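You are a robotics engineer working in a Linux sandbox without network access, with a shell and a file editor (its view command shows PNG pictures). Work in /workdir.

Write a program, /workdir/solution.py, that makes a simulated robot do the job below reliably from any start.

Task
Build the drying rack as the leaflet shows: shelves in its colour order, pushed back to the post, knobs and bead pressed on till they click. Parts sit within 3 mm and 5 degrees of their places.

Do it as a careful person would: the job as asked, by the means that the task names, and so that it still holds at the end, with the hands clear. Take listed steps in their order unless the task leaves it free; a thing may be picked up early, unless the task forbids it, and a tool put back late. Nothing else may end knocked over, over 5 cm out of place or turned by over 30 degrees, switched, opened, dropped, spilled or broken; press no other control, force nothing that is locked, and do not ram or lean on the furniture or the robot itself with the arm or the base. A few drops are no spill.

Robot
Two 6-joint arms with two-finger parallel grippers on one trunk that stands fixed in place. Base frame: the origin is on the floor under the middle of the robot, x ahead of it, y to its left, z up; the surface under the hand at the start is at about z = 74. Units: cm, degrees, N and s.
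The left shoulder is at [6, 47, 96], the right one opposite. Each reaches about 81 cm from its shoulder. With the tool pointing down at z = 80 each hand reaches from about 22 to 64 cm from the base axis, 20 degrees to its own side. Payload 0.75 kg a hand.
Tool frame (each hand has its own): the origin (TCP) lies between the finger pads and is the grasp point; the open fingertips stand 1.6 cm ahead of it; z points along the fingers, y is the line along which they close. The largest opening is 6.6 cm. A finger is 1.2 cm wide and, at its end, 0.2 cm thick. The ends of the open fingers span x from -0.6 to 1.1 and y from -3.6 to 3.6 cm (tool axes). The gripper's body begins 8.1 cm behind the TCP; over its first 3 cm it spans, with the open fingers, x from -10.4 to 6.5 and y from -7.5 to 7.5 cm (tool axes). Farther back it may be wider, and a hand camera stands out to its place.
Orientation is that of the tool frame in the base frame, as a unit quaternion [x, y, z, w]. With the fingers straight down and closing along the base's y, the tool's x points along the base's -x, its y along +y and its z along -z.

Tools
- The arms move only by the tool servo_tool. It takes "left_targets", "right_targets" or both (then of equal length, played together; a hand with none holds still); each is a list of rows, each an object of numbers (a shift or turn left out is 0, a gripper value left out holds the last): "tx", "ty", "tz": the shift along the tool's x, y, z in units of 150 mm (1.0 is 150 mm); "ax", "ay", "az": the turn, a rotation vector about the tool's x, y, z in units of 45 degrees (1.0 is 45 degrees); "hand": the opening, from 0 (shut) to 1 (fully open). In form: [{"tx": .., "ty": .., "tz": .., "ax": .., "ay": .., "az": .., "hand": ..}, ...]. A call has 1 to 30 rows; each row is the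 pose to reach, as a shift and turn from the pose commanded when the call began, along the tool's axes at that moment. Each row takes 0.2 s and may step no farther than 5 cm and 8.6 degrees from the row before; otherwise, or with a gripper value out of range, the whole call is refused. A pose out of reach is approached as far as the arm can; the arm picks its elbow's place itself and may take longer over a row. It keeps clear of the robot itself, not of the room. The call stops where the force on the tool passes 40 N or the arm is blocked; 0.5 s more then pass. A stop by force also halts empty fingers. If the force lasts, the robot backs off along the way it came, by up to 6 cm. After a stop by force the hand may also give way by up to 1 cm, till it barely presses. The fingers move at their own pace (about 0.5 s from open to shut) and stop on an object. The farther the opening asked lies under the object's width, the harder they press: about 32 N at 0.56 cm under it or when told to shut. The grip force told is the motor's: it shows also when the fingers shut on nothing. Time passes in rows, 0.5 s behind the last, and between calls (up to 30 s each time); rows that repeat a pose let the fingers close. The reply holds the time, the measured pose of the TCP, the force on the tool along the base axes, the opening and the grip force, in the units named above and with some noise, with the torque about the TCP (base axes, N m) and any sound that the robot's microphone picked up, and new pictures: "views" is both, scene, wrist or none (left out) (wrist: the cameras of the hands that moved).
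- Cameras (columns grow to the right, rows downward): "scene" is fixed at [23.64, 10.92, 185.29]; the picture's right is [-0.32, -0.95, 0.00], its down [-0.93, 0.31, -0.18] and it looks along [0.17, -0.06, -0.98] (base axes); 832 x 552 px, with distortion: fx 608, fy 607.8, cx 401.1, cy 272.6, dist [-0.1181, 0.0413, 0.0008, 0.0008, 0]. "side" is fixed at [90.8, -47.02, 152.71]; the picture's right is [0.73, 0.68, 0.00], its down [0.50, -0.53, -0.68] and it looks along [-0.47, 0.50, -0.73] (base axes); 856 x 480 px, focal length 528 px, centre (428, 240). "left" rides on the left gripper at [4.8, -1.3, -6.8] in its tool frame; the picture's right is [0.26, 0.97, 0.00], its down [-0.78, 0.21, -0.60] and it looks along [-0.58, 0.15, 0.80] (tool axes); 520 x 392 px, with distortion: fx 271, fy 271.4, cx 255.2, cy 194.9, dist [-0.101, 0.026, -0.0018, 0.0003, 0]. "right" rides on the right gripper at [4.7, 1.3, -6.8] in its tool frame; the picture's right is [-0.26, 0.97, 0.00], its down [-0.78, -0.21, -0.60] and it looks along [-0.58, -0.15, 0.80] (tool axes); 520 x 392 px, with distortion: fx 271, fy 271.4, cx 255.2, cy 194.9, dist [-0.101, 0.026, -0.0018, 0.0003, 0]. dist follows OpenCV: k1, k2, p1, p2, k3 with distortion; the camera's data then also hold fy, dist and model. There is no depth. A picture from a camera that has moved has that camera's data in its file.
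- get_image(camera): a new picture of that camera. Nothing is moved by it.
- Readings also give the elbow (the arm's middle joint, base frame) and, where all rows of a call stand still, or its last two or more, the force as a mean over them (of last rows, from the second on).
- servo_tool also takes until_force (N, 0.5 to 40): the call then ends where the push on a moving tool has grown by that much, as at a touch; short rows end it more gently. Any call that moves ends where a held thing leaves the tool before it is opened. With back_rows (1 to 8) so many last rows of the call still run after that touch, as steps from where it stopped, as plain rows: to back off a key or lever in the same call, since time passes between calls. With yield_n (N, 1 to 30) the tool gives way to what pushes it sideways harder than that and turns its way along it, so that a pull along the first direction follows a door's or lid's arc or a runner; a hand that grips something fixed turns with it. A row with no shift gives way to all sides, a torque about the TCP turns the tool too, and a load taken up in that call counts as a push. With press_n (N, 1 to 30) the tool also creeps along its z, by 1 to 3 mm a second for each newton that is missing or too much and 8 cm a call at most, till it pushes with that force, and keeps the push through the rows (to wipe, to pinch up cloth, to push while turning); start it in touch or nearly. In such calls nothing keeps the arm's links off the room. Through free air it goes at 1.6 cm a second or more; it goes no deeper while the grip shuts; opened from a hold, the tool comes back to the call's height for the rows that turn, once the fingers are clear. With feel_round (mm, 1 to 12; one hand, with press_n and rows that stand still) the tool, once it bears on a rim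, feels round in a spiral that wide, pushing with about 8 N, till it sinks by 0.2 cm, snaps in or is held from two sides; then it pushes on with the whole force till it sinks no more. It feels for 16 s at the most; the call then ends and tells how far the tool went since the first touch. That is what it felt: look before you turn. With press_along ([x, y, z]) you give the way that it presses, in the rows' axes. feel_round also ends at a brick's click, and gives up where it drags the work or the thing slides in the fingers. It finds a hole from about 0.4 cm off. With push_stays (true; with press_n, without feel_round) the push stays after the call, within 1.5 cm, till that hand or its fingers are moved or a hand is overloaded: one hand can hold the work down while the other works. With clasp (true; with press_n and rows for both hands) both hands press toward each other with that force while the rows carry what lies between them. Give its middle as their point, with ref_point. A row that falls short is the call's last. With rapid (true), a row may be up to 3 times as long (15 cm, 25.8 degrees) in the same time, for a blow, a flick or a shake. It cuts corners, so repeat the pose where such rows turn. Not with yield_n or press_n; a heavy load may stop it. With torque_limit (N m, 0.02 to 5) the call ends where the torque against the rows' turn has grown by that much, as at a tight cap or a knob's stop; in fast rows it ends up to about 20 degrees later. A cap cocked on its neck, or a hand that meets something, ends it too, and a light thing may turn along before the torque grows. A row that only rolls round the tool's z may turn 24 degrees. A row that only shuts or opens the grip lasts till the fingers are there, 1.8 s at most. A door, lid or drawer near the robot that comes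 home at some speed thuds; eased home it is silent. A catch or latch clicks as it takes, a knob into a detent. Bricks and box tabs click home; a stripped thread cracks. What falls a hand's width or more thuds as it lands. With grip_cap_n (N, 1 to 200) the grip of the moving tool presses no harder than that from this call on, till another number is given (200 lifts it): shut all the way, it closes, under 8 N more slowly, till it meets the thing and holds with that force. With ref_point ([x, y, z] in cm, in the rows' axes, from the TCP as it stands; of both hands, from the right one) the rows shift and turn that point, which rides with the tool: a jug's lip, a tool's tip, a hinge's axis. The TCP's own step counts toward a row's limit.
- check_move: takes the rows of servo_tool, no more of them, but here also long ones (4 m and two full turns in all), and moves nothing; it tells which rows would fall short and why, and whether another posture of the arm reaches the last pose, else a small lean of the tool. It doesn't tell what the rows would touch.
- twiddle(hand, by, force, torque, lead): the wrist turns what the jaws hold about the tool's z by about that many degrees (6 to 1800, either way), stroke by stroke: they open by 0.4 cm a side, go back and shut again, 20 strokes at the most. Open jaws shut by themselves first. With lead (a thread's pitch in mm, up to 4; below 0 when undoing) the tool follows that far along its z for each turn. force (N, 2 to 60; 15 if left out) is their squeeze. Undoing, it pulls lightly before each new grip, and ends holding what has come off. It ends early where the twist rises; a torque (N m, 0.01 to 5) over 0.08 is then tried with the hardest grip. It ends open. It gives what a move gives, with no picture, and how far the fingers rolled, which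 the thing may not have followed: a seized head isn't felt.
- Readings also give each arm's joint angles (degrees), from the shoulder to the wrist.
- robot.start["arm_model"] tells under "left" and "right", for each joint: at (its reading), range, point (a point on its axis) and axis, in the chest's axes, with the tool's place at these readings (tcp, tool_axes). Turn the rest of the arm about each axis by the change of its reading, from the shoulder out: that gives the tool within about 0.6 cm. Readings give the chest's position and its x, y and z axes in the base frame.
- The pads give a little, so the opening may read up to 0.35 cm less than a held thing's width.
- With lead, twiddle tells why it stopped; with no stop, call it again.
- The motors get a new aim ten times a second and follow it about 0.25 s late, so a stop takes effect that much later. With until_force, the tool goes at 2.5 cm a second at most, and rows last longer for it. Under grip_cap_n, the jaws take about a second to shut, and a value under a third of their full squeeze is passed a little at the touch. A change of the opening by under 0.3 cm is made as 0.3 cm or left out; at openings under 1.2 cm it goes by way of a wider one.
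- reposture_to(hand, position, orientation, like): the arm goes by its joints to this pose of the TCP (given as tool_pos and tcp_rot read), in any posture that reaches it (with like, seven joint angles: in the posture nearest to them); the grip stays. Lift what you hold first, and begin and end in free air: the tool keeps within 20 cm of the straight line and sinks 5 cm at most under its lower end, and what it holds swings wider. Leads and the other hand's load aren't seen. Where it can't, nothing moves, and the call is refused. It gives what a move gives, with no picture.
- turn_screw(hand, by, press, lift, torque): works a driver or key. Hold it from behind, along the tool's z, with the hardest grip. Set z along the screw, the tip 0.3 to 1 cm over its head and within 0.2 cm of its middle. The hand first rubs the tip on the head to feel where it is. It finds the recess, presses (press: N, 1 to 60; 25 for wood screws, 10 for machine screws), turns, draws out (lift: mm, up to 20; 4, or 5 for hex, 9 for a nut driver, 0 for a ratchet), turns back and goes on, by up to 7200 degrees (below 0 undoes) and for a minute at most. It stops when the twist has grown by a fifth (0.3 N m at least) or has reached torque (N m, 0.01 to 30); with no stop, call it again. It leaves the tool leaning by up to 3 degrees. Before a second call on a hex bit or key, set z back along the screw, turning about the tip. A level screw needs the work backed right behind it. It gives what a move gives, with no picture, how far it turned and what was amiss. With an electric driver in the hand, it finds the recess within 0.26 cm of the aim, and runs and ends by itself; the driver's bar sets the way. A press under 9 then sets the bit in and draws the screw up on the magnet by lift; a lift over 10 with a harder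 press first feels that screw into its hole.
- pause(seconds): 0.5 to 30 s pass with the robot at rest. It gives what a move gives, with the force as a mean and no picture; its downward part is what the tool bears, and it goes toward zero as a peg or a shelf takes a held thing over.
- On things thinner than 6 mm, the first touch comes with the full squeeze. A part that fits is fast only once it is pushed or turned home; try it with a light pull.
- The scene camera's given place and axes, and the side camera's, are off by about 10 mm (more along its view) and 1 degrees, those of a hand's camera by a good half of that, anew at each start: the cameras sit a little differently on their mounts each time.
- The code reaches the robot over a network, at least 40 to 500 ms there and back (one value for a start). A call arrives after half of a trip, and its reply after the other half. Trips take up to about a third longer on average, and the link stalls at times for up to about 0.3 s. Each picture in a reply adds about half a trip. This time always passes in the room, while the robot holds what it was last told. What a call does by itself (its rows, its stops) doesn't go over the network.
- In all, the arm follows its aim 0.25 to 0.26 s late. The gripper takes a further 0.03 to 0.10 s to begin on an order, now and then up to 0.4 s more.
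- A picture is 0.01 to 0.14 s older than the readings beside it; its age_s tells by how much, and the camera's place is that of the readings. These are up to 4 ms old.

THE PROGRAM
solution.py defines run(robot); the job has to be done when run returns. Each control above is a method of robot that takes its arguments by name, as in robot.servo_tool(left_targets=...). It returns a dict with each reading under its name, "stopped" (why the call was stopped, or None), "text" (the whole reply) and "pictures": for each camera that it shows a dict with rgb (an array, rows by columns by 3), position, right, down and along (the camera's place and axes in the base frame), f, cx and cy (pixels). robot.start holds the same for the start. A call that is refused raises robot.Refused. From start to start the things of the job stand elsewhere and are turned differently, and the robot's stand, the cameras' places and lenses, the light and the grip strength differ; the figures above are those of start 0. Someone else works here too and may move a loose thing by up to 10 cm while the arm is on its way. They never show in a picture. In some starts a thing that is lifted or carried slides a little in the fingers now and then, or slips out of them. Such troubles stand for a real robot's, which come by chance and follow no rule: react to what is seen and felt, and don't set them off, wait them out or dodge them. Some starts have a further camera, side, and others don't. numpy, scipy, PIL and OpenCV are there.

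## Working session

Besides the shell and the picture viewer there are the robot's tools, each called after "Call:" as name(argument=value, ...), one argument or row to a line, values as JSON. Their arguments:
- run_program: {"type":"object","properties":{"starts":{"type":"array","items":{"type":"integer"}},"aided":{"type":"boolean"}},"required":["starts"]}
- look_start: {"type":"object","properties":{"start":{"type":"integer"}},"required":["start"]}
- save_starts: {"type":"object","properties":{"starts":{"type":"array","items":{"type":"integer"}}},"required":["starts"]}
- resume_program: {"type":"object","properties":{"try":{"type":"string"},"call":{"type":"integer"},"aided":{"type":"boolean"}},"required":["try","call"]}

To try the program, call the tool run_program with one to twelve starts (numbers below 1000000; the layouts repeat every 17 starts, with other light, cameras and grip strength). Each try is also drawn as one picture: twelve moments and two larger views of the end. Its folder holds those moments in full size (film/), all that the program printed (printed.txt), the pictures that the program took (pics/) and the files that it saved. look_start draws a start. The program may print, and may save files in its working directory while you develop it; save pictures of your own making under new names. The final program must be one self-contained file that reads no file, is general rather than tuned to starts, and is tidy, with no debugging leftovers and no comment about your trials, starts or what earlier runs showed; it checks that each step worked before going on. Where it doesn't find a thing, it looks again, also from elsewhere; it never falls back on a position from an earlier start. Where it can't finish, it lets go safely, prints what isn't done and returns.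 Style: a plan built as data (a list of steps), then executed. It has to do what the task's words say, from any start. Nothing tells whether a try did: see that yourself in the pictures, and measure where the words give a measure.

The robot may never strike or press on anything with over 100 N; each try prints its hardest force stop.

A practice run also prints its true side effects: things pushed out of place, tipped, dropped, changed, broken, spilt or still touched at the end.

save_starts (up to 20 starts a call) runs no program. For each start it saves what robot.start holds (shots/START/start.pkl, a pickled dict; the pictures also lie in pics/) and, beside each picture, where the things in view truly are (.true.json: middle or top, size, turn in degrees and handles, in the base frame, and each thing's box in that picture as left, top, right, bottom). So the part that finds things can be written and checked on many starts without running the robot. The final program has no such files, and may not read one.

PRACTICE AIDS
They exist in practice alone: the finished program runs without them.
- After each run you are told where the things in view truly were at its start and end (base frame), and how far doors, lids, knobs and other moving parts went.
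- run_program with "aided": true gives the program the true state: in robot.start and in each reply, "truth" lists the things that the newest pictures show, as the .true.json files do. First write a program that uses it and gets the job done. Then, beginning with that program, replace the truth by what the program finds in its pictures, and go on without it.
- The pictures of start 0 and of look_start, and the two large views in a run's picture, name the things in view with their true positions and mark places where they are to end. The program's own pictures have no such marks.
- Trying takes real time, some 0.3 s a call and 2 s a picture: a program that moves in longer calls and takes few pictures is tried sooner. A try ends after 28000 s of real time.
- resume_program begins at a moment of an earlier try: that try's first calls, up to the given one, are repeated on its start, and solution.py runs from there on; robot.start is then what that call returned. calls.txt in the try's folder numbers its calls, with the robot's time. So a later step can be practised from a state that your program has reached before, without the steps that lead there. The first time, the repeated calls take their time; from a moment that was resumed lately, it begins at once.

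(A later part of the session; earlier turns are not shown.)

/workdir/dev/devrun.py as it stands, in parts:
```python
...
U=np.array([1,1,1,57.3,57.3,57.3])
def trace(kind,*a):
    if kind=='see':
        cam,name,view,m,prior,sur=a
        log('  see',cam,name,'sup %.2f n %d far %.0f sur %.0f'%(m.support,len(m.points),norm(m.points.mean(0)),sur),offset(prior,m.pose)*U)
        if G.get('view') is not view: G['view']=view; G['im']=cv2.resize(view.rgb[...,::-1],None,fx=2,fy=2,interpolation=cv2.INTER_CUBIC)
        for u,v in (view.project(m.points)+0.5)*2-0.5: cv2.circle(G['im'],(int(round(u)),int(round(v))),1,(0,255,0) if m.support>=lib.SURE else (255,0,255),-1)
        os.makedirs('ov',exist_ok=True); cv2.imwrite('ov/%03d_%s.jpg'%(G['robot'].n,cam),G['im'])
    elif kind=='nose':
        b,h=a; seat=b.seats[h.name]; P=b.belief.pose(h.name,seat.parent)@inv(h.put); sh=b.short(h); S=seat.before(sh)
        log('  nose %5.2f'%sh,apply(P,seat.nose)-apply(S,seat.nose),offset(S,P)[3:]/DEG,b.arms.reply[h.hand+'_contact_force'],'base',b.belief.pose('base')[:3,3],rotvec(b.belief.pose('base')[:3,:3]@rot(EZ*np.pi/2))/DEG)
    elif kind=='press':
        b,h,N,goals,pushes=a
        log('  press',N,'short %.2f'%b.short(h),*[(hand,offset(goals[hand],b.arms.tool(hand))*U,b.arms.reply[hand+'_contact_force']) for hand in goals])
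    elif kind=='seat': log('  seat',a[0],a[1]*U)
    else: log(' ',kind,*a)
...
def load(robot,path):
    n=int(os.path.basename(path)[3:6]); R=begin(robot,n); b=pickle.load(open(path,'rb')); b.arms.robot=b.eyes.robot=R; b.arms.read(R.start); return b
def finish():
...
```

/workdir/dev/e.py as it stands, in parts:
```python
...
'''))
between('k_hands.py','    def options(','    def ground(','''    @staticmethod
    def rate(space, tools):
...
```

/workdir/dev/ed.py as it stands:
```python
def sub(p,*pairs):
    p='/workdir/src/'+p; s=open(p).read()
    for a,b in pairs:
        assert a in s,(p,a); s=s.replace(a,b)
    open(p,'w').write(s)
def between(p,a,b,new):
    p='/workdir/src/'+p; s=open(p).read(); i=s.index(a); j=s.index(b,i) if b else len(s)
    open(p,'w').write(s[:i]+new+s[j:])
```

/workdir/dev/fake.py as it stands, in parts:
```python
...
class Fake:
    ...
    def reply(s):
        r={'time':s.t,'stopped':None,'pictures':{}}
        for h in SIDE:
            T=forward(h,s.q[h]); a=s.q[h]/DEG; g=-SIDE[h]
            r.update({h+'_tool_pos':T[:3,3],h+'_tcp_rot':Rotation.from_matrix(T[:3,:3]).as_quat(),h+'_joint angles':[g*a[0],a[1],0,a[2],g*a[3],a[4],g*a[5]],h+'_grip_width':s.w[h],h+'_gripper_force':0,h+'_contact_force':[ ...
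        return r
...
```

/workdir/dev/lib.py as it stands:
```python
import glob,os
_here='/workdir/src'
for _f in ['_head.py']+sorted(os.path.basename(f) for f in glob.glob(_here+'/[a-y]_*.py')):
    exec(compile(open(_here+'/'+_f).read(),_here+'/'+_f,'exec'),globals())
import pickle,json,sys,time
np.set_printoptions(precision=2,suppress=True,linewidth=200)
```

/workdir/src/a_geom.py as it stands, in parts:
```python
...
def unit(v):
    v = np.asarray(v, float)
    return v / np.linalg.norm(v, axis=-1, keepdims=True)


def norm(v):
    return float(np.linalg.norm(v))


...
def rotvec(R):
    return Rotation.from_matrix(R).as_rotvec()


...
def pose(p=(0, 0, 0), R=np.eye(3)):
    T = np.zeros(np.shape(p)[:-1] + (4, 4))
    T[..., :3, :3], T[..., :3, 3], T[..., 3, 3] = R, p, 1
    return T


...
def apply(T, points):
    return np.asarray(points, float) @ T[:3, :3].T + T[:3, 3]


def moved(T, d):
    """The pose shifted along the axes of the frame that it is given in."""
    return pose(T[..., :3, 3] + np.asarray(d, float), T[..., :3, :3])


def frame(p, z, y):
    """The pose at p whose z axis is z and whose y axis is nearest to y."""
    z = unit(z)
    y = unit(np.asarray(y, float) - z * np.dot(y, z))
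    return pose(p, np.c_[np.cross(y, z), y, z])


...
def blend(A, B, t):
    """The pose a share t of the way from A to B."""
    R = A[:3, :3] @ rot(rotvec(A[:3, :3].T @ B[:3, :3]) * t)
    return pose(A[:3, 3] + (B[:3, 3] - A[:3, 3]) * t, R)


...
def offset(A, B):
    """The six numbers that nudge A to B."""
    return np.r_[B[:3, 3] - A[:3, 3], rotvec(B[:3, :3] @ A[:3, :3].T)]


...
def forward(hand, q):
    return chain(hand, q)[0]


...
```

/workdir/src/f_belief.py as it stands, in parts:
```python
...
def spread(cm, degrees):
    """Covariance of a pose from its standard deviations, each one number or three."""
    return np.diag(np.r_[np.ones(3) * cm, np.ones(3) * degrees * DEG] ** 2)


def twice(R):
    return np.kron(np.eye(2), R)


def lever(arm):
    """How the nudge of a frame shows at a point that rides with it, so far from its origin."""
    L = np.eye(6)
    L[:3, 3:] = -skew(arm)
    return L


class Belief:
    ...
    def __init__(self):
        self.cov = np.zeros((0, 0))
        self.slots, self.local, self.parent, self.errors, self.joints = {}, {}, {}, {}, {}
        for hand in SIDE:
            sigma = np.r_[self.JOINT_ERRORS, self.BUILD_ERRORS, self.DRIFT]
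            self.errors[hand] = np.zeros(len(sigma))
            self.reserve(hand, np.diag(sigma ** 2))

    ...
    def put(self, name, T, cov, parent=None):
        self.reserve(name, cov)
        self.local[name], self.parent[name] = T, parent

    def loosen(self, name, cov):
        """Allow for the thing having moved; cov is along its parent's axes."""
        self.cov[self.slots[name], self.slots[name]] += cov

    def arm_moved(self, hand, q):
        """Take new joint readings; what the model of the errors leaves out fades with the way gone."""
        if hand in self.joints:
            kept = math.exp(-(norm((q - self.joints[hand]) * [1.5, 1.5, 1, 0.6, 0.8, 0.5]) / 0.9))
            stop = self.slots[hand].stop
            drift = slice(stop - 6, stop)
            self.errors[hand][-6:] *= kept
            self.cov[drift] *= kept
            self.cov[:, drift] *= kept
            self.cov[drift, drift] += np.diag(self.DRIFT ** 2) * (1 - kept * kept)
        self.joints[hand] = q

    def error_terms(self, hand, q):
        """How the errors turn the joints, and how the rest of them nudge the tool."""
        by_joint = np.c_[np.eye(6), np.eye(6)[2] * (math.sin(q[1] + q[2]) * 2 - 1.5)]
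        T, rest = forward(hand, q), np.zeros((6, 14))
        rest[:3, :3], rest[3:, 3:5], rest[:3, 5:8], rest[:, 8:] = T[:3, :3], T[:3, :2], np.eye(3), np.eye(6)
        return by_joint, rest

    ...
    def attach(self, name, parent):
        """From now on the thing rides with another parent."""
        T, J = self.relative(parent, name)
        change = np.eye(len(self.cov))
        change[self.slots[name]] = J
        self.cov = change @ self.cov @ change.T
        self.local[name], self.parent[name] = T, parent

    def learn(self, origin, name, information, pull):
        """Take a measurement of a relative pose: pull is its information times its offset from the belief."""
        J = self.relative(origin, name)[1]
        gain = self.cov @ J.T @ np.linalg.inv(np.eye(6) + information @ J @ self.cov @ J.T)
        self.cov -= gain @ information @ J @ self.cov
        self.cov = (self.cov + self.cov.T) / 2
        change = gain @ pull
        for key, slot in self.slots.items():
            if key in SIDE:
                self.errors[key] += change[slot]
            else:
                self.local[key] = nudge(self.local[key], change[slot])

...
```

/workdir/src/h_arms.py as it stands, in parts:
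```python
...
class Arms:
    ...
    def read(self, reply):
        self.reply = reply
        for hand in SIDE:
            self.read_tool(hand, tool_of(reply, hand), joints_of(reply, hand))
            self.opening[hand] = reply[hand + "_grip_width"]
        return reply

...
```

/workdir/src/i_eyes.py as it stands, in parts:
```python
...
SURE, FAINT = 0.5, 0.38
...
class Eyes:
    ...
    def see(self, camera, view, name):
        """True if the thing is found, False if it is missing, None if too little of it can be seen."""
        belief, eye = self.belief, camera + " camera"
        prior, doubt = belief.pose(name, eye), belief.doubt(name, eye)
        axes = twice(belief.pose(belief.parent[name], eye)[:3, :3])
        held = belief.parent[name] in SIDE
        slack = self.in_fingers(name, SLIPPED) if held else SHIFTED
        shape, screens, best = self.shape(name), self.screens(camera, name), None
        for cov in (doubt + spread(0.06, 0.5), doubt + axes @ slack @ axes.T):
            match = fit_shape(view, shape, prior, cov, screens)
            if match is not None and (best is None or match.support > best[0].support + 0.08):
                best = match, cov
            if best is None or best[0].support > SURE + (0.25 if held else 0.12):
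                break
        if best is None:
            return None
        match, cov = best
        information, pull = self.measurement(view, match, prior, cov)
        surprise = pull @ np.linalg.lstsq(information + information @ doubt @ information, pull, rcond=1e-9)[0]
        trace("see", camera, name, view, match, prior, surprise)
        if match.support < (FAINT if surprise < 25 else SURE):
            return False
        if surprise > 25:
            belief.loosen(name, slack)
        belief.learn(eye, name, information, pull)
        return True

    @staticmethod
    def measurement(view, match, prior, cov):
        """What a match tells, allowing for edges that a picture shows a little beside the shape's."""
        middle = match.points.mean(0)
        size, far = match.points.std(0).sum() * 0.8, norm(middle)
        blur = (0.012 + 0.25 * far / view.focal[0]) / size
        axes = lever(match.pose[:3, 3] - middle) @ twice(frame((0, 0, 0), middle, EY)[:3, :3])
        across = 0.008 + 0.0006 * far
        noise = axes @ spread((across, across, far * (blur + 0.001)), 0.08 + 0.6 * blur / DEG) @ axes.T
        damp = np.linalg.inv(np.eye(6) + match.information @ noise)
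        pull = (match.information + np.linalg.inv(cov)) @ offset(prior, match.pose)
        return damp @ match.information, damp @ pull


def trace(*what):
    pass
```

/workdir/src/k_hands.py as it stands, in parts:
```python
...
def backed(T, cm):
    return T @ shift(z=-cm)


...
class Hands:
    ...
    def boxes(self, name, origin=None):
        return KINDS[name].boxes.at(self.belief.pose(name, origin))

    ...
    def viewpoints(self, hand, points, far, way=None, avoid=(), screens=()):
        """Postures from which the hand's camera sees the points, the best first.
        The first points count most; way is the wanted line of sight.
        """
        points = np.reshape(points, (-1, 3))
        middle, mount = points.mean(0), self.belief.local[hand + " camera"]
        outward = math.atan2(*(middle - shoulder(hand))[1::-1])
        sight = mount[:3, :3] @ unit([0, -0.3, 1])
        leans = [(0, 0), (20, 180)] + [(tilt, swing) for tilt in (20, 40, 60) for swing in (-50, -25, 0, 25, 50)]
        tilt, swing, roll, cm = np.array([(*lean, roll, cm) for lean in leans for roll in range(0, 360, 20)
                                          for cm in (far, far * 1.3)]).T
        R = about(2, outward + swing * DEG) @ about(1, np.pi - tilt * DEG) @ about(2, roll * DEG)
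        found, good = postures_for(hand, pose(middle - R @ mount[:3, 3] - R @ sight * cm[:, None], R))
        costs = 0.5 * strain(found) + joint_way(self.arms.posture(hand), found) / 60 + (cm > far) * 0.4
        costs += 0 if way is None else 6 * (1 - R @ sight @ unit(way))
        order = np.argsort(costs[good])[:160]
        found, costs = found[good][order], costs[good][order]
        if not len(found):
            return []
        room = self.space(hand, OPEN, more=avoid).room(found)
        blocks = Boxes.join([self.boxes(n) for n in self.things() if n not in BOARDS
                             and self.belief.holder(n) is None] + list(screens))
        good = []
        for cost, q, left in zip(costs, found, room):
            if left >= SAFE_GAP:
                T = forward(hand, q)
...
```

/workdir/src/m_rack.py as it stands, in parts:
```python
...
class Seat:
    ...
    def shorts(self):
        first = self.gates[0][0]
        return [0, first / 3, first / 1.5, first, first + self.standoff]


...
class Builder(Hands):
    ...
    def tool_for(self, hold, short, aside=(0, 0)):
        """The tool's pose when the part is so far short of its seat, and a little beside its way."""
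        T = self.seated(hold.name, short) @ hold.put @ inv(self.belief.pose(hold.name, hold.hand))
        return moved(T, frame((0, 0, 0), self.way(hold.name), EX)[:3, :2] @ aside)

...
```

View /workdir/runs/025_start15/ov/189_left.jpg

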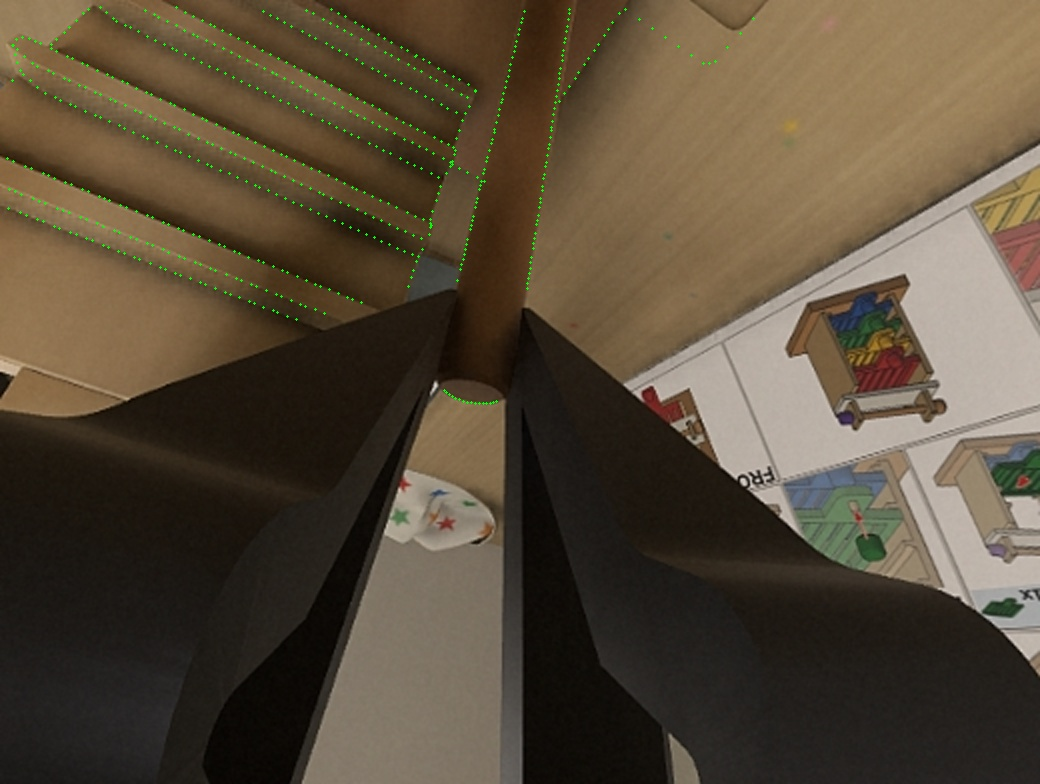

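```bash
cd /workdir; ls runs/025_start15/film runs/025_start15/pics | tail -30; grep " see " runs/025_start15/log.txt | tail -6 | cut -c1-150
```

```text
163_left.json
163_left.png
165_left.json
165_left.png
172_left.json
172_left.png
174_left.json
174_left.png
176_left.json
176_left.png
183_left.json
183_left.png
185_left.json
185_left.png
192_left.json
192_left.png
194_left.json
194_left.png
196_left.json
196_left.png
203_left.json
203_left.png
205_left.json
205_left.png
212_left.json
212_left.png
214_left.json
214_left.png
221_left.json
221_left.png
 181  299.9   see left base sup 0.64 n 541 far 17 sur 0 [0.   0.01 0.02 0.11 0.09 0.  ]
 181  299.9   see left post sup 0.88 n 113 far 12 sur 16 [ 0.16  0.08 -0.17  0.23  0.28  0.61]
 183  303.2   see left base sup 0.64 n 563 far 18 sur 1 [-0.01 -0.03  0.01  0.19 -0.03  0.03]
 183  303.2   see left post sup 0.88 n 113 far 12 sur 8 [ 0.09  0.03 -0.21  0.35  0.18  0.34]
 189  313.5   see left base sup 0.63 n 537 far 17 sur 1 [-0.    0.01 -0.01 -0.06  0.24  0.03]
 189  313.5   see left post sup 0.89 n 112 far 12 sur 3 [-0.02  0.03 -0.13  0.19  0.01 -0.04]
```

```bash
cd /workdir; for s in 15 9 0 6; do echo $s; awk '/STEP post/{f=1} /STEP yoke/{f=0} f' runs/021_start$s/log.txt | grep " see " | awk '{print $4,$5}' | sort | uniq -c | tr '\n' ';'; echo; awk '/STEP post/{f=1} /STEP yoke/{f=0} f' runs/021_start$s/log.txt | grep "choice\|note no\|note out"; done
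cat > dev/u1.py <<'E'
from devrun import *
b=pickle.load(open('/workdir/runs/025_start15/ck_133_brought.pkl','rb'))
hold=b.holds['post']; name='post'; hand=hold.hand; seat=b.seats[name]
poses=[b.tool_for(hold,d) for d in seat.shorts()]; parent=b.belief.pose('base'); opening=1.1
sweep=b.sweep(hand,poses+[backed(poses[0],HOVER),moved(poses[-1],EZ*5)],opening+SPARE)
loads=KINDS[name].boxes.at([T@b.belief.local[name] for T in poses])
way=parent[:3,:3]@seat.sight_way
for far in (19,24,30):
  for w in (way,None):
    V=b.viewpoints('right',apply(parent,seat.sights),far,w,[sweep,loads],[b.sweep(hand,poses[3:4],opening)])
    print(far,len(V),[apply(inv(parent)@forward('right',q),b.belief.local['right camera'][:3,3]) for q in V[:4]])
E
cd dev; python u1.py
```

```text
15
     18 left base;     20 left post;
 122  197.8   note choice post left cost 4.5 grip 23 stops 2
9
     25 left base;     28 left post;     25 right base;     25 right post;
 103  174.2   note choice post left cost 3.2 grip 7 stops 2
0
     23 left base;     26 left post;
 117  236.7   note choice post left cost 0.2 grip 5 stops 2
6
     14 left base;     14 left post;     14 right base;     16 right post;
 153  244.5   note choice post right cost 2.9 grip 27 stops 2
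19 0 []
19 1 [array([21.14,  3.48, 15.92])]
24 32 [array([  5.12, -20.2 ,  20.07]), array([  1.92, -19.43,  21.81]), array([  4.43, -20.75,  19.39]), array([  8.68, -19.92,  19.  ])]
24 16 [array([20.55,  3.54, 15.56]), array([19.99,  6.15, 16.61]), array([20.28,  4.16, 16.09]), array([20.77,  6.87, 15.29])]
30 76 [array([  1.84, -18.47,  21.1 ]), array([  4.92, -19.21,  19.42]), array([  4.26, -19.74,  18.77]), array([ -0.53, -16.82,  23.23])]
30 35 [array([25.68,  3.01, 18.62]), array([19.16,  4.8 , 26.4 ]), array([25.34,  3.79, 19.28]), array([ 5.07, -7.98, 29.59])]
```

```bash
cd /workdir; cat src/d_view.py src/b_shape.py
```

```text
# ---------------------------------------------------------------- pictures


def camera_pose(picture):
    R = np.c_[picture["right"], picture["down"], picture["along"]]
    u, _, vt = np.linalg.svd(R)
    return pose(picture["position"], u @ vt)


def sample(image, uv):
    """Bilinear samples of an image at an array of pixel positions."""
    shape = uv.shape[:-1]
    uv = uv.reshape(shape[0], -1, 2).astype(np.float32)
    out = cv2.remap(image, uv, None, cv2.INTER_LINEAR, borderMode=cv2.BORDER_REPLICATE)
    return out.reshape(shape + image.shape[2:])


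class View:
    """One picture: its lens, and how well lines at given places fit its edges."""

    BINS = 8

    def __init__(self, picture):
        self.rgb = np.asarray(picture["rgb"])
        self.size = np.array(self.rgb.shape[1::-1])
        self.focal = np.array([picture["f"], picture.get("fy", picture["f"])])
        self.middle = np.array([picture["cx"], picture["cy"]]) + PIXEL_ORIGIN
        self.dist = np.array(picture.get("dist", np.zeros(5)), float)
        image = cv2.GaussianBlur(self.rgb.astype(np.float32), (0, 0), 0.7)
        self.image = image
        level = cv2.GaussianBlur(image.mean(2), (0, 0), 2.5)[..., None] + 25
        mix = np.array([[1, 1, 1], [2.4, -2.4, 0], [1.1, 1.1, -2.2]], np.float32) / 3
        colour = image @ mix.T
        self.slope = np.dstack([cv2.Scharr(colour, -1, 1, 0) / 32, cv2.Scharr(colour, -1, 0, 1) / 32])
        self.level = level[..., 0]
        self.maps = {}

    def project(self, P):
        """Pixels of points in the camera's frame."""
        k1, k2, p1, p2, k3 = self.dist
        z = np.maximum(P[..., 2], 0.05)
        x, y = P[..., 0] / z, P[..., 1] / z
        r2 = np.minimum(x * x + y * y, 4.0)
        k = 1 + r2 * (k1 + r2 * (k2 + r2 * k3))
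        return np.stack([x * k + 2 * p1 * x * y + p2 * (r2 + 2 * x * x),
                         y * k + p1 * (r2 + 2 * y * y) + 2 * p2 * x * y], -1) * self.focal + self.middle

    def rays(self, uv):
        """Directions in the camera's frame of pixels, scaled to a depth of 1."""
        uv = np.asarray(uv, float)
        P = np.ones(uv.shape[:-1] + (3,))
        P[..., :2] = (uv - self.middle) / self.focal
        for _ in range(8):
            P[..., :2] += (uv - self.project(P)) / self.focal
        return P

    def shows(self, P, border=3):
        uv = self.project(P)
        return (P[..., 2] > 1) & (uv > border).all(-1) & (uv < self.size - 1 - border).all(-1)

    def lines(self, P, tangents, pivot):
        """Pixels and normals of edge points, and how they move as their body is nudged about a pivot."""
        uv = self.project(P)
        D = np.stack([self.project(P + e * 1e-3) - uv for e in np.eye(3)], -1) * 1e3
        along = np.einsum("nij,nj->ni", D, tangents)
        normal = np.c_[-along[:, 1], along[:, 0]] / (np.linalg.norm(along, axis=1)[:, None] + 1e-9)
        J = np.concatenate([D, np.cross((P - pivot)[:, None], D)], 2)
        return uv, normal, J, np.linalg.norm(along, axis=1)

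    def edge_map(self, blur):
        """For each direction, how near each pixel is to an edge that runs that way."""
        if blur not in self.maps:
            gx, gy = self.slope[..., :3], self.slope[..., 3:]
            xx, xy, yy = [np.einsum("ijk,ijk->ij", a, b) for a, b in ((gx, gx), (gx, gy), (gy, gy))]
            size = cv2.sqrt(xx + yy) / self.level
            size = size * size / (size * size + WEAK_EDGE ** 2 * 2)
            angle = cv2.phase(xx - yy, 2 * xy)
            grow = cv2.getStructuringElement(cv2.MORPH_ELLIPSE, (2 * blur - 1, 2 * blur - 1))
            maps = []
            for k in range(self.BINS):
                m = size * np.maximum(np.cos(angle - np.float32(2 * np.pi * k / self.BINS)), 0) ** 2
                maps.append(cv2.GaussianBlur(cv2.dilate(m, grow), (0, 0), blur * 0.6))
            self.maps[blur] = np.array(maps)
        return self.maps[blur]

    def crossings(self, uv, normal, reach):
        """The edges met along each normal: their distances and strengths (0 to 1)."""
        steps = np.arange(-reach - 1, reach + 2)
        tangent = np.c_[normal[:, 1], -normal[:, 0]]
        grid = uv[:, None] + steps[None, :, None] * normal[:, None]
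        slope = sum(sample(self.slope, grid + k * tangent[:, None]) for k in (-1.2, 0, 1.2)) / 3
        across = np.linalg.norm(slope[..., :3] * normal[:, None, :1] + slope[..., 3:] * normal[:, None, 1:], axis=2)
        along = np.linalg.norm(slope[..., :3] * tangent[:, None, :1] + slope[..., 3:] * tangent[:, None, 1:], axis=2)
        a, b, c = across[:, :-2], across[:, 1:-1], across[:, 2:]
        peak = (b > a) & (b >= c)
        place = steps[1:-1] + np.where(peak, 0.5 * (a - c) / np.minimum(a - 2 * b + c, -1e-6), 0)
        size = np.maximum(b - 1.5 * along[:, 1:-1], 0) / sample(self.level, grid[:, 1:-1])
        strength = np.where(peak, size ** 2 / (size ** 2 + WEAK_EDGE ** 2), 0)
        best = np.argsort(-strength, axis=1)[:, :5]
        return np.take_along_axis(place, best, 1), np.take_along_axis(strength, best, 1)


PIXEL_ORIGIN = 0.0
WEAK_EDGE = 0.016


def visible_edges(view, shape, T, screens, spacing=4.0, limit=600):
    """The edge points of a shape at pose T (camera frame) that nothing hides, thinned out evenly.

    screens lists (shape, pose in the camera's frame, margin) of what may stand before it.
    """
    eye = inv(T)[:3, 3]
    points, tangents = shape.outline(eye)
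    P = apply(T, points)
    index = np.flatnonzero(view.shows(P))
    if len(index):
        pixels = np.linalg.norm(view.project(P[index] + tangents[index] @ T[:3, :3].T * EDGE_STEP)
                                - view.project(P[index]), axis=1)
        run = np.cumsum(pixels)
        spacing = max(spacing, run[-1] / (limit * 2.2))
        index = index[np.diff(np.floor(run / spacing), prepend=-1) > 0]
        index = index[~shape.hides(eye, points[index], -0.025)]
    for other, place, margin in screens:
        if len(index):
            back = inv(place)
            index = index[~other.hides(back[:3, 3], apply(back, P[index]), margin)]
    return points[index], tangents[index], index


@dataclass
class Match:
    """A shape fitted to a picture."""
    pose: np.ndarray
    information: np.ndarray
    support: float
    points: np.ndarray
    cost: float


def refine(view, points, tangents, T, prior, weight, widths):
    """Pull edge points onto the picture's edges; weight is the inverse covariance about the prior pose."""
    for width in widths:
        uv, normal, J, _ = view.lines(apply(T, points), tangents @ T[:3, :3].T, T[:3, 3])
        J = np.einsum("ni,nij->nj", normal, J)
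        place, strength = view.crossings(uv, normal, int(2.5 * width + 1.5))
        start, d = offset(prior, T), np.zeros(6)
        noise = (0.3 ** 2 + 0.2 * width ** 2) * max(1.0, len(points) / 25)
        for _ in range(4):
            near = strength * np.exp(-0.5 * ((place - (J @ d)[:, None]) / width) ** 2)
            share = near / (near.sum(1, keepdims=True) + 0.25)
            H = (J * share.sum(1)[:, None]).T @ J / noise
            d = np.linalg.solve(H + weight, J.T @ (share * place).sum(1) / noise - weight @ start)
        T = nudge(T, d)
    d = offset(prior, T)
    return Match(T, H, float(near.max(1).mean()), apply(T, points), float(d @ weight @ d))


def fit_shape(view, shape, prior, cov, screens=(), tries=5):
    """The pose of a shape in the camera's frame that fits the picture best, near a prior pose."""
    points, tangents, _ = visible_edges(view, shape, prior, screens)
    if len(points) < 12:
        return None
    weight = np.linalg.inv(cov)
    starts = search_poses(view, points, tangents, prior, cov, tries)
    found = [refine(view, points, tangents, T, prior, weight, (2.5, 1.6, 1.0)) for T in starts]
    best = max(found, key=lambda m: m.support - 0.004 * m.cost)
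    points, tangents, _ = visible_edges(view, shape, best.pose, screens, 3.0)
    if len(points) < 12:
        return None
    return refine(view, points, tangents, best.pose, prior, weight, (1.2, 0.8, 0.8))


def search_poses(view, points, tangents, prior, cov, keep):
    """A random search, ever narrower, for poses whose edges lie on the picture's."""
    rng = np.random.default_rng(1)
    pick = np.linspace(0, len(points) - 1, min(len(points), 130)).astype(int)
    P, tangents = apply(prior, points[pick]), tangents[pick] @ prior[:3, :3].T
    uv, normal, J, _ = view.lines(P, tangents, prior[:3, 3])
    root = np.linalg.cholesky(cov)
    _, spread, modes = np.linalg.svd(np.einsum("ni,nij->nj", normal, J) @ root / np.sqrt(len(P)), full_matrices=False)
    if spread[0] < 1.2:
        return [prior]
    modes = root @ modes.T
    bins = np.round(np.arctan2(normal[:, 1], normal[:, 0]) / np.pi * view.BINS).astype(int) % view.BINS
    J = (J @ modes).reshape(-1, 6).astype(np.float32)

    def score(z, blur):
        at = uv + (z.astype(np.float32) @ J.T).reshape(len(z), -1, 2)
        u, v = np.clip(np.round(at), 0, view.size - 1).astype(int).transpose(2, 0, 1)
        return view.edge_map(blur)[bins, v, u].mean(1) - 0.004 * (z * z).sum(1)

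    def best_apart(z, value, count, apart):
        chosen = []
        for i in np.argsort(-value)[:400]:
            if len(chosen) < count and all(norm((z[i] - c) * spread) > apart for c in chosen):
                chosen.append(z[i])
        return np.array(chosen)

    count = int(np.clip(60 * np.prod(np.maximum(spread / 2.5, 1)), 300, 9000))
    z = rng.normal(size=(count, 6)) * np.where(spread > 1, 1.3, 0)
    for blur, count, step in ((4, 4 * keep, 2.2), (2, 2 * keep, 1.0)) if spread[0] > 4 else ((2, 2 * keep, 1.0),):
        z = best_apart(z, score(z, blur), count, blur * 0.8)
        for _ in range(3):
            near = z[:, None] + rng.normal(size=(len(z), 30, 6)) * np.minimum(step / spread, 0.6)
            near[:, 0] = z
            z = near[np.arange(len(z)), score(near.reshape(-1, 6), blur).reshape(len(z), -1).argmax(1)]
    return [prior] + [nudge(prior, modes @ c) for c in best_apart(z, score(z, 2), keep, 1.5)]


def find_mount(hand, shots):
    """Where a hand's camera truly sits, from its fingers in pictures given as (view, opening)."""
    nominal = inv(CAMERA_MOUNT[hand])
    lever = np.eye(6)
    lever[:3, 3:] = -skew(nominal[:3, 3])
    cov = lever @ np.diag([0.5, 0.5, 0.6] + [0.35 * DEG] * 3) ** 2 @ lever.T
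    weight = np.linalg.inv(cov)
    sets = []
    for view, opening in shots:
        points = np.concatenate([FINGERS[w].points + EY * w * opening / 2 for w in (-1, 1)])
        tangents = np.concatenate([FINGERS[w].tangents for w in (-1, 1)])
        keep = view.shows(apply(nominal, points), 12)
        sets.append((view, points[keep], tangents[keep]))
    view, points, tangents = sets[0]
    starts = search_poses(view, points, tangents, nominal, cov, 10)
    found = [refine(view, points, tangents, T, nominal, weight, (3, 2, 1.2, 0.8)) for T in starts]

    def worth(m):
        uv, normal, _, _ = view.lines(apply(m.pose, points), tangents @ m.pose[:3, :3].T, m.pose[:3, 3])
        sides = [sample(view.image, (uv + k * normal)[None])[0].max(1) for k in (-3, 3)]
        return m.support - 0.004 * m.cost - np.mean(np.minimum(*sides) > 80)

    best = max(found, key=worth)
    T = best.pose
    for _ in range(2):
        total, pull = weight.copy(), weight @ offset(T, nominal)
        for view, points, tangents in sets:
            m = refine(view, points, tangents, T, T, weight, (1.5, 0.8, 0.8))
            total += m.information
            pull += (m.information + weight) @ offset(T, m.pose)
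        T = nudge(T, np.linalg.solve(total, pull))
    return inv(T), best.support
# ------------------------------------------------------------------ shapes

EDGE_STEP = 0.12


class Solid:
    """A convex body, given by its corners."""

    def __init__(self, corners, smooth=False):
        self.corners = np.asarray(corners, float)
        hull = ConvexHull(self.corners)
        planes = hull.equations[np.unique(hull.equations.round(4), axis=0, return_index=True)[1]]
        self.normals, self.offsets = planes[:, :3], planes[:, 3]
        self.centre = self.corners.mean(0)
        self.radius = np.linalg.norm(self.corners - self.centre, axis=1).max()
        self.smooth = smooth

    def depth(self, points):
        """How far points lie outside the nearest face plane; below 0 inside."""
        return (points @ self.normals.T + self.offsets).max(-1)

    def lines(self):
        """The pairs of corners that bound its sharp edges."""
        on = np.abs(self.corners @ self.normals.T + self.offsets) < 2e-3
        count = len(self.corners)
        for i in range(count if not self.smooth else 0):
            for j in range(i):
                shared = self.normals[on[i] & on[j]]
                if len(shared) > 1 and (shared @ shared.T).min() < 0.9:
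                    yield self.corners[i], self.corners[j]

    def blocks(self, eye, points, margin):
        """Which of the sight lines from the eye to the points pass through it."""
        at_eye = self.normals @ eye + self.offsets - margin
        rate = (points - eye) @ self.normals.T
        rate = np.where(np.abs(rate) < 1e-9, 1e-9, rate)
        t = -at_eye / rate
        enter = np.where(rate < 0, t, 0).max(1)
        leave = np.where(rate > 0, t, 1).min(1)
        return np.maximum(enter, 0) < np.minimum(leave, 1)


def box(x0, x1, y0, y1, z0, z1):
    return Solid([(x, y, z) for x in (x0, x1) for y in (y0, y1) for z in (z0, z1)])


def drum(radius, z0, z1, x=0.0, y=0.0, bevel=0.0):
    """A cylinder along z, with bevelled rims."""
    rings = [(radius - bevel, z0), (radius, z0 + bevel), (radius, z1 - bevel), (radius - bevel, z1)]
    solid = Solid([(x, y, z) + r * heading(a * DEG) for r, z in rings for a in range(0, 360, 30)], True)
    solid.drum = (radius, z0, z1, np.array([x, y, 0.0]), bevel)
    return solid


def circle(radius):
    """Outward directions and tangents of points spread round a circle about z."""
    a = np.linspace(0, 2 * np.pi, int(2 * np.pi * radius / EDGE_STEP * 1.5 + 0.37), endpoint=False)
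    return np.c_[np.cos(a), np.sin(a), 0 * a], np.c_[-np.sin(a), np.cos(a), 0 * a]


class Shape:
    """A rigid thing: its convex bodies, and points along the edges that pictures show."""

    def __init__(self, solids, rims=(), lines=(), blank=()):
        self.solids = list(solids) + list(blank)
        points, tangents = [np.zeros((0, 3))], [np.zeros((0, 3))]
        for a, b in [line for s in solids for line in s.lines()]:
            p, t = self.spread(a, b)
            keep = self.is_edge(p, t[0])
            points.append(p[keep])
            tangents.append(t[keep])
        for a, b in lines:
            p, t = self.spread(np.array(a, float), np.array(b, float))
            points.append(p)
            tangents.append(t)
        for centre, axis, radius in rims:
            T, (out, along) = frame(centre, axis, EY), circle(radius)
            points.append(apply(T, out * radius))
            tangents.append(along @ T[:3, :3].T)
        self.drums = [s.drum for s in solids if s.smooth]
        self.points, self.tangents = np.concatenate(points), np.concatenate(tangents)
        self.corners = np.concatenate([s.corners for s in self.solids])
        self.centre = (self.corners.min(0) + self.corners.max(0)) / 2
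        self.radius = np.linalg.norm(self.corners - self.centre, axis=1).max()

    @staticmethod
    def spread(a, b):
        n = max(1, int(norm(b - a) / EDGE_STEP + 0.37))
        return a + (b - a) * ((np.arange(n) + 0.5) / n)[:, None], np.tile(unit(b - a), (n, 1))

    def is_edge(self, points, tangent):
        """False where a line lies inside the thing or within one of its faces."""
        u = unit(np.cross(tangent, [0.31, 0.53, 0.79]))
        a = (np.arange(16) * np.pi / 8)[:, None]
        ring = points[:, None] + 0.03 * (np.cos(a) * u + np.sin(a) * np.cross(tangent, u))
        inside = (self.depth(ring) < 3e-3).sum(1)
        return (inside < 8) | ((inside > 10) & (inside < 16))

    def depth(self, points):
        return np.min([s.depth(points) for s in self.solids], axis=0)

    def outline(self, eye):
        """Edge points and their tangents, with the outlines of cylinders as the eye sees them."""
        points, tangents = [self.points], [self.tangents]
        for r, z0, z1, axis, bevel in self.drums:
            d, (out, along) = eye - axis, circle(r)
            for way in (-1, 1) if norm(d[:2]) > r * 1.05 else ():
                foot = axis + r * heading(math.atan2(d[1], d[0]) + way * math.acos(r / norm(d[:2])))
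                p, t = self.spread(foot + EZ * (z0 + bevel), foot + EZ * (z1 - bevel))
                points.append(p)
                tangents.append(t)
            for z, way in ((z0, -1), (z1, 1)):
                inner, outer = out * (r - bevel) + EZ * z, out * r + EZ * (z - way * bevel)
                end, flank = way * (d[2] - z) > 0, np.sum((d - outer) * out, 1) > 0
                slope = np.sum((d - inner) * (out + way * EZ), 1) > 0
                for ring, keep in ((inner, slope != end), (outer, slope != flank)):
                    points.append(axis + ring[keep])
                    tangents.append(along[keep])
        return np.concatenate(points), np.concatenate(tangents)

    def hides(self, eye, points, margin):
        """Which points it hides from the eye, all in its own frame."""
        hidden = np.zeros(len(points), bool)
        way = points - eye
        length = np.linalg.norm(way, axis=1)
        for s in self.solids:
            along = np.clip(way @ (s.centre - eye) / length, 0, length)
            near = np.linalg.norm(eye + way * (along / length)[:, None] - s.centre, axis=1) < s.radius + margin + 0.1
            near &= ~hidden
            if near.any():
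                hidden[near] = s.blocks(eye, points[near], margin)
        return hidden


class Group:
    """Shapes that are joined, each with its pose."""

    def __init__(self, members):
        self.members = members

    def outline(self, eye):
        found = [(T, *shape.outline(apply(inv(T), eye))) for shape, T in self.members]
        return (np.concatenate([apply(T, points) for T, points, _ in found]),
                np.concatenate([tangents @ T[:3, :3].T for T, _, tangents in found]))

    def hides(self, eye, points, margin):
        return np.any([shape.hides(apply(inv(T), eye), apply(inv(T), points), margin)
                       for shape, T in self.members], axis=0)


class Boxes:
    """A set of boxes, each with its own axes and a margin to be kept around it."""

    def __init__(self, centres, axes, halves, margins):
        self.centres, self.axes, self.halves, self.margins = centres, axes, halves, margins

    @staticmethod
    def of(*spans, margin=0.0):
        """Boxes along the axes, each given as x0, x1, y0, y1, z0, z1."""
        spans = np.array(spans, float).reshape(-1, 3, 2)
        return Boxes(spans.mean(2), np.tile(np.eye(3), (len(spans), 1, 1)),
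                     np.abs(spans[..., 1] - spans[..., 0]) / 2, np.full(len(spans), margin))

    @staticmethod
    def join(sets):
        sets = [Boxes.of()] + list(sets)
        return Boxes(*[np.concatenate([getattr(s, key) for s in sets])
                       for key in ("centres", "axes", "halves", "margins")])

    def __getitem__(self, index):
        return Boxes(self.centres[index], self.axes[index], self.halves[index], self.margins[index])

    def at(self, poses):
        """The boxes at one pose, or at each of several poses."""
        poses = np.reshape(poses, (-1, 4, 4))
        centres = self.centres @ poses[:, :3, :3].transpose(0, 2, 1) + poses[:, None, :3, 3]
        axes = poses[:, None, :3, :3] @ self.axes
        return Boxes(centres.reshape(-1, 3), axes.reshape(-1, 3, 3),
                     np.tile(self.halves, (len(poses), 1)), np.tile(self.margins, len(poses)))

    def room(self, others, enough=3.0):
        """For each box, how far it is clear of the others beyond the margins, up to enough."""
        result = np.full(len(self.centres), enough)
        if not len(others.centres) or not len(result):
            return result
        local = (self.centres[None] - others.centres[:, None]) @ others.axes
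        far = np.linalg.norm(np.maximum(np.abs(local) - others.halves[:, None], 0), axis=2)
        reach = np.linalg.norm(self.halves, axis=1) + self.margins + enough
        j, i = np.nonzero(far < reach + others.margins[:, None])
        a, b, t = others.halves[j], self.halves[i], local[j, i]
        R = others.axes[j].transpose(0, 2, 1) @ self.axes[i]
        size = np.abs(R)
        faces = np.maximum((np.abs(t) - a - np.einsum("nij,nj->ni", size, b)).max(1, initial=-99),
                           (np.abs(np.einsum("ni,nij->nj", t, R)) - b
                            - np.einsum("ni,nij->nj", a, size)).max(1, initial=-99))
        p, q = [1, 2, 0], [2, 0, 1]
        edges = (np.abs(t[:, q, None] * R[:, p] - t[:, p, None] * R[:, q])
                 - a[:, p, None] * size[:, q] - a[:, q, None] * size[:, p]
                 - b[:, None, p] * size[:, :, q] - b[:, None, q] * size[:, :, p])
        sine = np.sqrt(np.maximum(1 - R * R, 1e-9))
        edges = np.where(sine > 0.02, edges / sine, -99).max((1, 2), initial=-99)
        np.minimum.at(result, i, np.maximum(faces, edges) - self.margins[i] - others.margins[j])
        return result

    def hides(self, eye, points, margin=0.0):
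        """Which of the points lie behind a box as seen from the eye."""
        start = (eye - self.centres)[:, None] @ self.axes
        way = (points - eye) @ self.axes
        way = np.where(np.abs(way) < 1e-9, 1e-9, way)
        ends = np.array([(side * (self.halves[:, None] + margin) - start) / way for side in (-1, 1)])
        return (np.maximum(ends.min(0).max(2), 0) < np.minimum(ends.max(0).min(2), 1)).any(0)
```

```bash
cd /workdir/dev; cat > /tmp/e1.py <<'E'
from ed import *
between('f_belief.py','    def arm_moved(','    def error_terms(','''    def fade(self, slot, kept, cov):
        """Let passing errors, whose covariance in the long run is cov, keep only a share of what they were."""
        self.cov[slot] *= kept
        self.cov[:, slot] *= kept
        self.cov[slot, slot] += cov * (1 - kept * kept)

    def arm_moved(self, hand, q):
        """Take new joint readings; what the model of the errors leaves out fades with the way gone."""
        if hand in self.joints:
            kept = math.exp(-(norm((q - self.joints[hand]) * [1.5, 1.5, 1, 0.6, 0.8, 0.5]) / 0.9))
            stop = self.slots[hand].stop
            self.errors[hand][-6:] *= kept
            self.fade(slice(stop - 6, stop), kept, np.diag(self.DRIFT ** 2))
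        self.joints[hand] = q

    def likeness(self, name, camera, cov):
        """The frame in which a camera sees a thing: a little off, by cov, and much alike from one place."""
        key, eye = name + " to the " + camera, self.pose(camera, name)[:3, 3]
        if key not in self.slots:
            self.put(key, np.eye(4), cov, name)
        kept = math.exp(-4 * norm(eye - self.seen_from.get(key, eye)) / norm(eye))
        self.fade(self.slots[key], kept, cov)
        self.local[key], self.seen_from[key] = blend(np.eye(4), self.local[key], kept), eye
        return key

''')
sub('f_belief.py',('''        self.slots, self.local, self.parent, self.errors, self.joints = {}, {}, {}, {}, {}
''','''        self.slots, self.local, self.parent, self.errors, self.joints, self.seen_from = {}, {}, {}, {}, {}, {}
'''),('''        change = np.eye(len(self.cov))
        change[self.slots[name]] = J
        self.cov = change @ self.cov @ change.T
''','''        self.cov[self.slots[name]] = J @ self.cov
        self.cov[:, self.slots[name]] = self.cov @ J.T
'''),('''        gain = self.cov @ J.T @ np.linalg.inv(np.eye(6) + information @ J @ self.cov @ J.T)
        self.cov -= gain @ information @ J @ self.cov
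''','''        link = J @ self.cov
        gain = link.T @ np.linalg.inv(np.eye(6) + information @ link @ J.T)
        self.cov -= gain @ information @ link
'''))
between('i_eyes.py','        match, cov = best\n','def trace(','''        match, cov = best
        noise, back = self.noise(view, match), twice(match.pose[:3, :3].T)
        seen = belief.likeness(name, eye, back @ noise @ back.T)
        damp = np.linalg.inv(np.eye(6) + match.information @ noise * 0.16)
        information, doubt = damp @ match.information, belief.doubt(seen, eye)
        pull = damp @ ((match.information + np.linalg.inv(cov)) @ offset(prior, match.pose)
                       - match.information @ offset(prior, belief.pose(seen, eye)))
        surprise = pull @ np.linalg.lstsq(information + information @ doubt @ information, pull, rcond=1e-9)[0]
        trace("see", camera, name, view, match, prior, surprise)
        if match.support < (FAINT if surprise < 25 else SURE):
            return False
        if surprise > 25:
            belief.loosen(name, slack)
        belief.learn(eye, seen, information, pull)
        return True

    @staticmethod
    def noise(view, match):
        """How far off a match may be because a picture shows edges a little beside the shape's."""
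        middle = match.points.mean(0)
        far, sight = norm(middle), unit(middle)
        aside = match.points - np.outer(match.points @ sight, sight)
        _, sizes, ways = np.linalg.svd(aside / np.sqrt(len(aside)), full_matrices=False)
        size = match.points.std(0).sum() * 0.8
        wide, thin = (0.012 + 0.25 * far / view.focal[0]) / np.clip([size, 1.8 * sizes[1]], 0.2, size)
        axes = lever(match.pose[:3, 3] - middle) @ twice(frame((0, 0, 0), sight, ways[0])[:3, :3])
        across = 0.008 + 0.0006 * far
        return axes @ spread((across, across, far * (thin + 0.001)), 0.08 + 0.6 * np.array([thin, thin, wide]) / DEG) @ axes.T


''')
sub('k_hands.py',('for cm in (far, far * 1.3)]).T','for cm in (far, far * 1.25, far * 1.55)]).T'),
 ('+ (cm > far) * 0.4','+ (cm / far - 1) * 1.5'),
 ('''        order = np.argsort(costs[good])[:160]
        found, costs = found[good][order], costs[good][order]
''','''        found, costs = found[good], costs[good]
'''))
E
python /tmp/e1.py 2>&1 || (cp /tmp/e1.py . && python e1.py; rm e1.py)
sed -i 's/b.arms.robot=b.eyes.robot=R; b.arms.read(R.start)/b.arms.robot=b.eyes.robot=R; b.belief.__dict__.setdefault("seen_from",{}); b.arms.read(R.start)/' devrun.py
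python - <<'E'
s=open('devrun.py').read()
s=s.replace("""b.arms.reply[h.hand+'_contact_force'],'base',b.belief.pose('base')[:3,3],rotvec(b.belief.pose('base')[:3,:3]@rot(EZ*np.pi/2))/DEG)""",
"""b.arms.reply[h.hand+'_contact_force'],'sd',np.sqrt(np.diag((lambda L:L@b.belief.doubt(h.name,seat.parent)@L.T)(lever(apply(P,seat.nose)-(P@h.put)[:3,3])))[:3]))""")
open('devrun.py','w').write(s)
E
time python u1.py | cut -c1-100
```

```text
Traceback (most recent call last):
  File "/tmp/e1.py", line 1, in <module>
    from ed import *
ModuleNotFoundError: No module named 'ed'
19 94 [array([  1.81, -18.03,  20.78]), array([ -0.52, -16.41,  22.86]), array([  0.76, -19.92,  17.
19 94 [array([20.33,  3.56, 15.43]), array([19.78,  6.14, 16.47]), array([20.06,  4.17, 15.96]), arr
24 200 [array([  1.84, -18.47,  21.1 ]), array([  4.92, -19.21,  19.42]), array([  4.26, -19.74,  18
24 200 [array([20.55,  3.54, 15.56]), array([19.99,  6.15, 16.61]), array([20.28,  4.16, 16.09]), ar
30 268 [array([  1.84, -18.47,  21.1 ]), array([  4.92, -19.21,  19.42]), array([  4.26, -19.74,  18
30 268 [array([25.68,  3.01, 18.62]), array([19.16,  4.8 , 26.4 ]), array([25.34,  3.79, 19.28]), ar
real	0m3.815s
user	0m3.290s
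sys	0m0.658s
```

Call:
resume_program(
  try="021_start15",
  call=122,
  aided=true,
)

```text
start 15: the program ran to its end; ended at 302 s after 71 calls; force stops 0; side effects: dry post is still touched; picture: runs/026_start15/film.png
truly, at the start (base frame, cm): rack base middle [49.6, -3.4, 75.0], turned -90.0 degrees; side panel middle [49.0, 38.1, 85.4], turned -90.0 degrees; side panel middle [49.0, -44.1, 85.4], turned 90.0 degrees; stop post middle [45.5, 14.5, 82.1], turned -90.0 degrees; yoke middle [51.8, -30.0, 76.0], turned -90.0 degrees; handle rod middle [52.1, 22.9, 76.1], turned 0.0 degrees; slatted shelf middle [32.2, 18.7, 75.5], turned -90.0 degrees; slatted shelf middle [32.2, -39.3, 75.5], turned -90.0 degrees; slatted shelf middle [31.0, 40.8, 75.5], turned 169.0 degrees; slatted shelf middle [32.2, -24.7, 75.5], turned -90.0 degrees; end bead middle [45.1, -20.5, 75.7], turned -180.0 degrees; shelf knob middle [46.1, 18.3, 75.5], turned 0.0 degrees; shelf knob middle [34.8, -13.0, 74.9], turned -35.0 degrees; shelf knob middle [58.1, 26.2, 74.9], turned 79.0 degrees; shelf knob middle [45.0, -36.0, 75.5], turned 90.0 degrees; rack board middle [39.0, 26.0, 75.1], turned -90.0 degrees
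truly, at the end (base frame, cm): rack base middle [44.2, -0.3, 75.0], turned -93.0 degrees; side panel middle [43.7, 5.4, 85.1], turned -93.0 degrees; side panel middle [43.1, -6.0, 85.1], turned 87.0 degrees; stop post middle [49.2, -0.4, 83.5], turned -135.0 degrees; yoke middle [51.8, -30.0, 76.0], turned -90.0 degrees; handle rod middle [52.1, 22.9, 76.1], turned 0.0 degrees; slatted shelf middle [32.2, 18.7, 75.5], turned -90.0 degrees; slatted shelf middle [32.2, -39.3, 75.5], turned -90.0 degrees; slatted shelf middle [31.0, 40.8, 75.5], turned 169.0 degrees; slatted shelf middle [32.2, -24.7, 75.5], turned -90.0 degrees; end bead middle [45.1, -20.5, 75.7], turned -180.0 degrees; shelf knob middle [46.1, 18.3, 75.5], turned 1.0 degrees; shelf knob middle [34.8, -13.0, 74.9], turned -35.0 degrees; shelf knob middle [58.1, 26.2, 74.9], turned 79.0 degrees; shelf knob middle [45.0, -36.0, 75.5], turned 90.0 degrees; leaflet middle [77.3, -7.4, 87.3], turned -95.0 degrees
```

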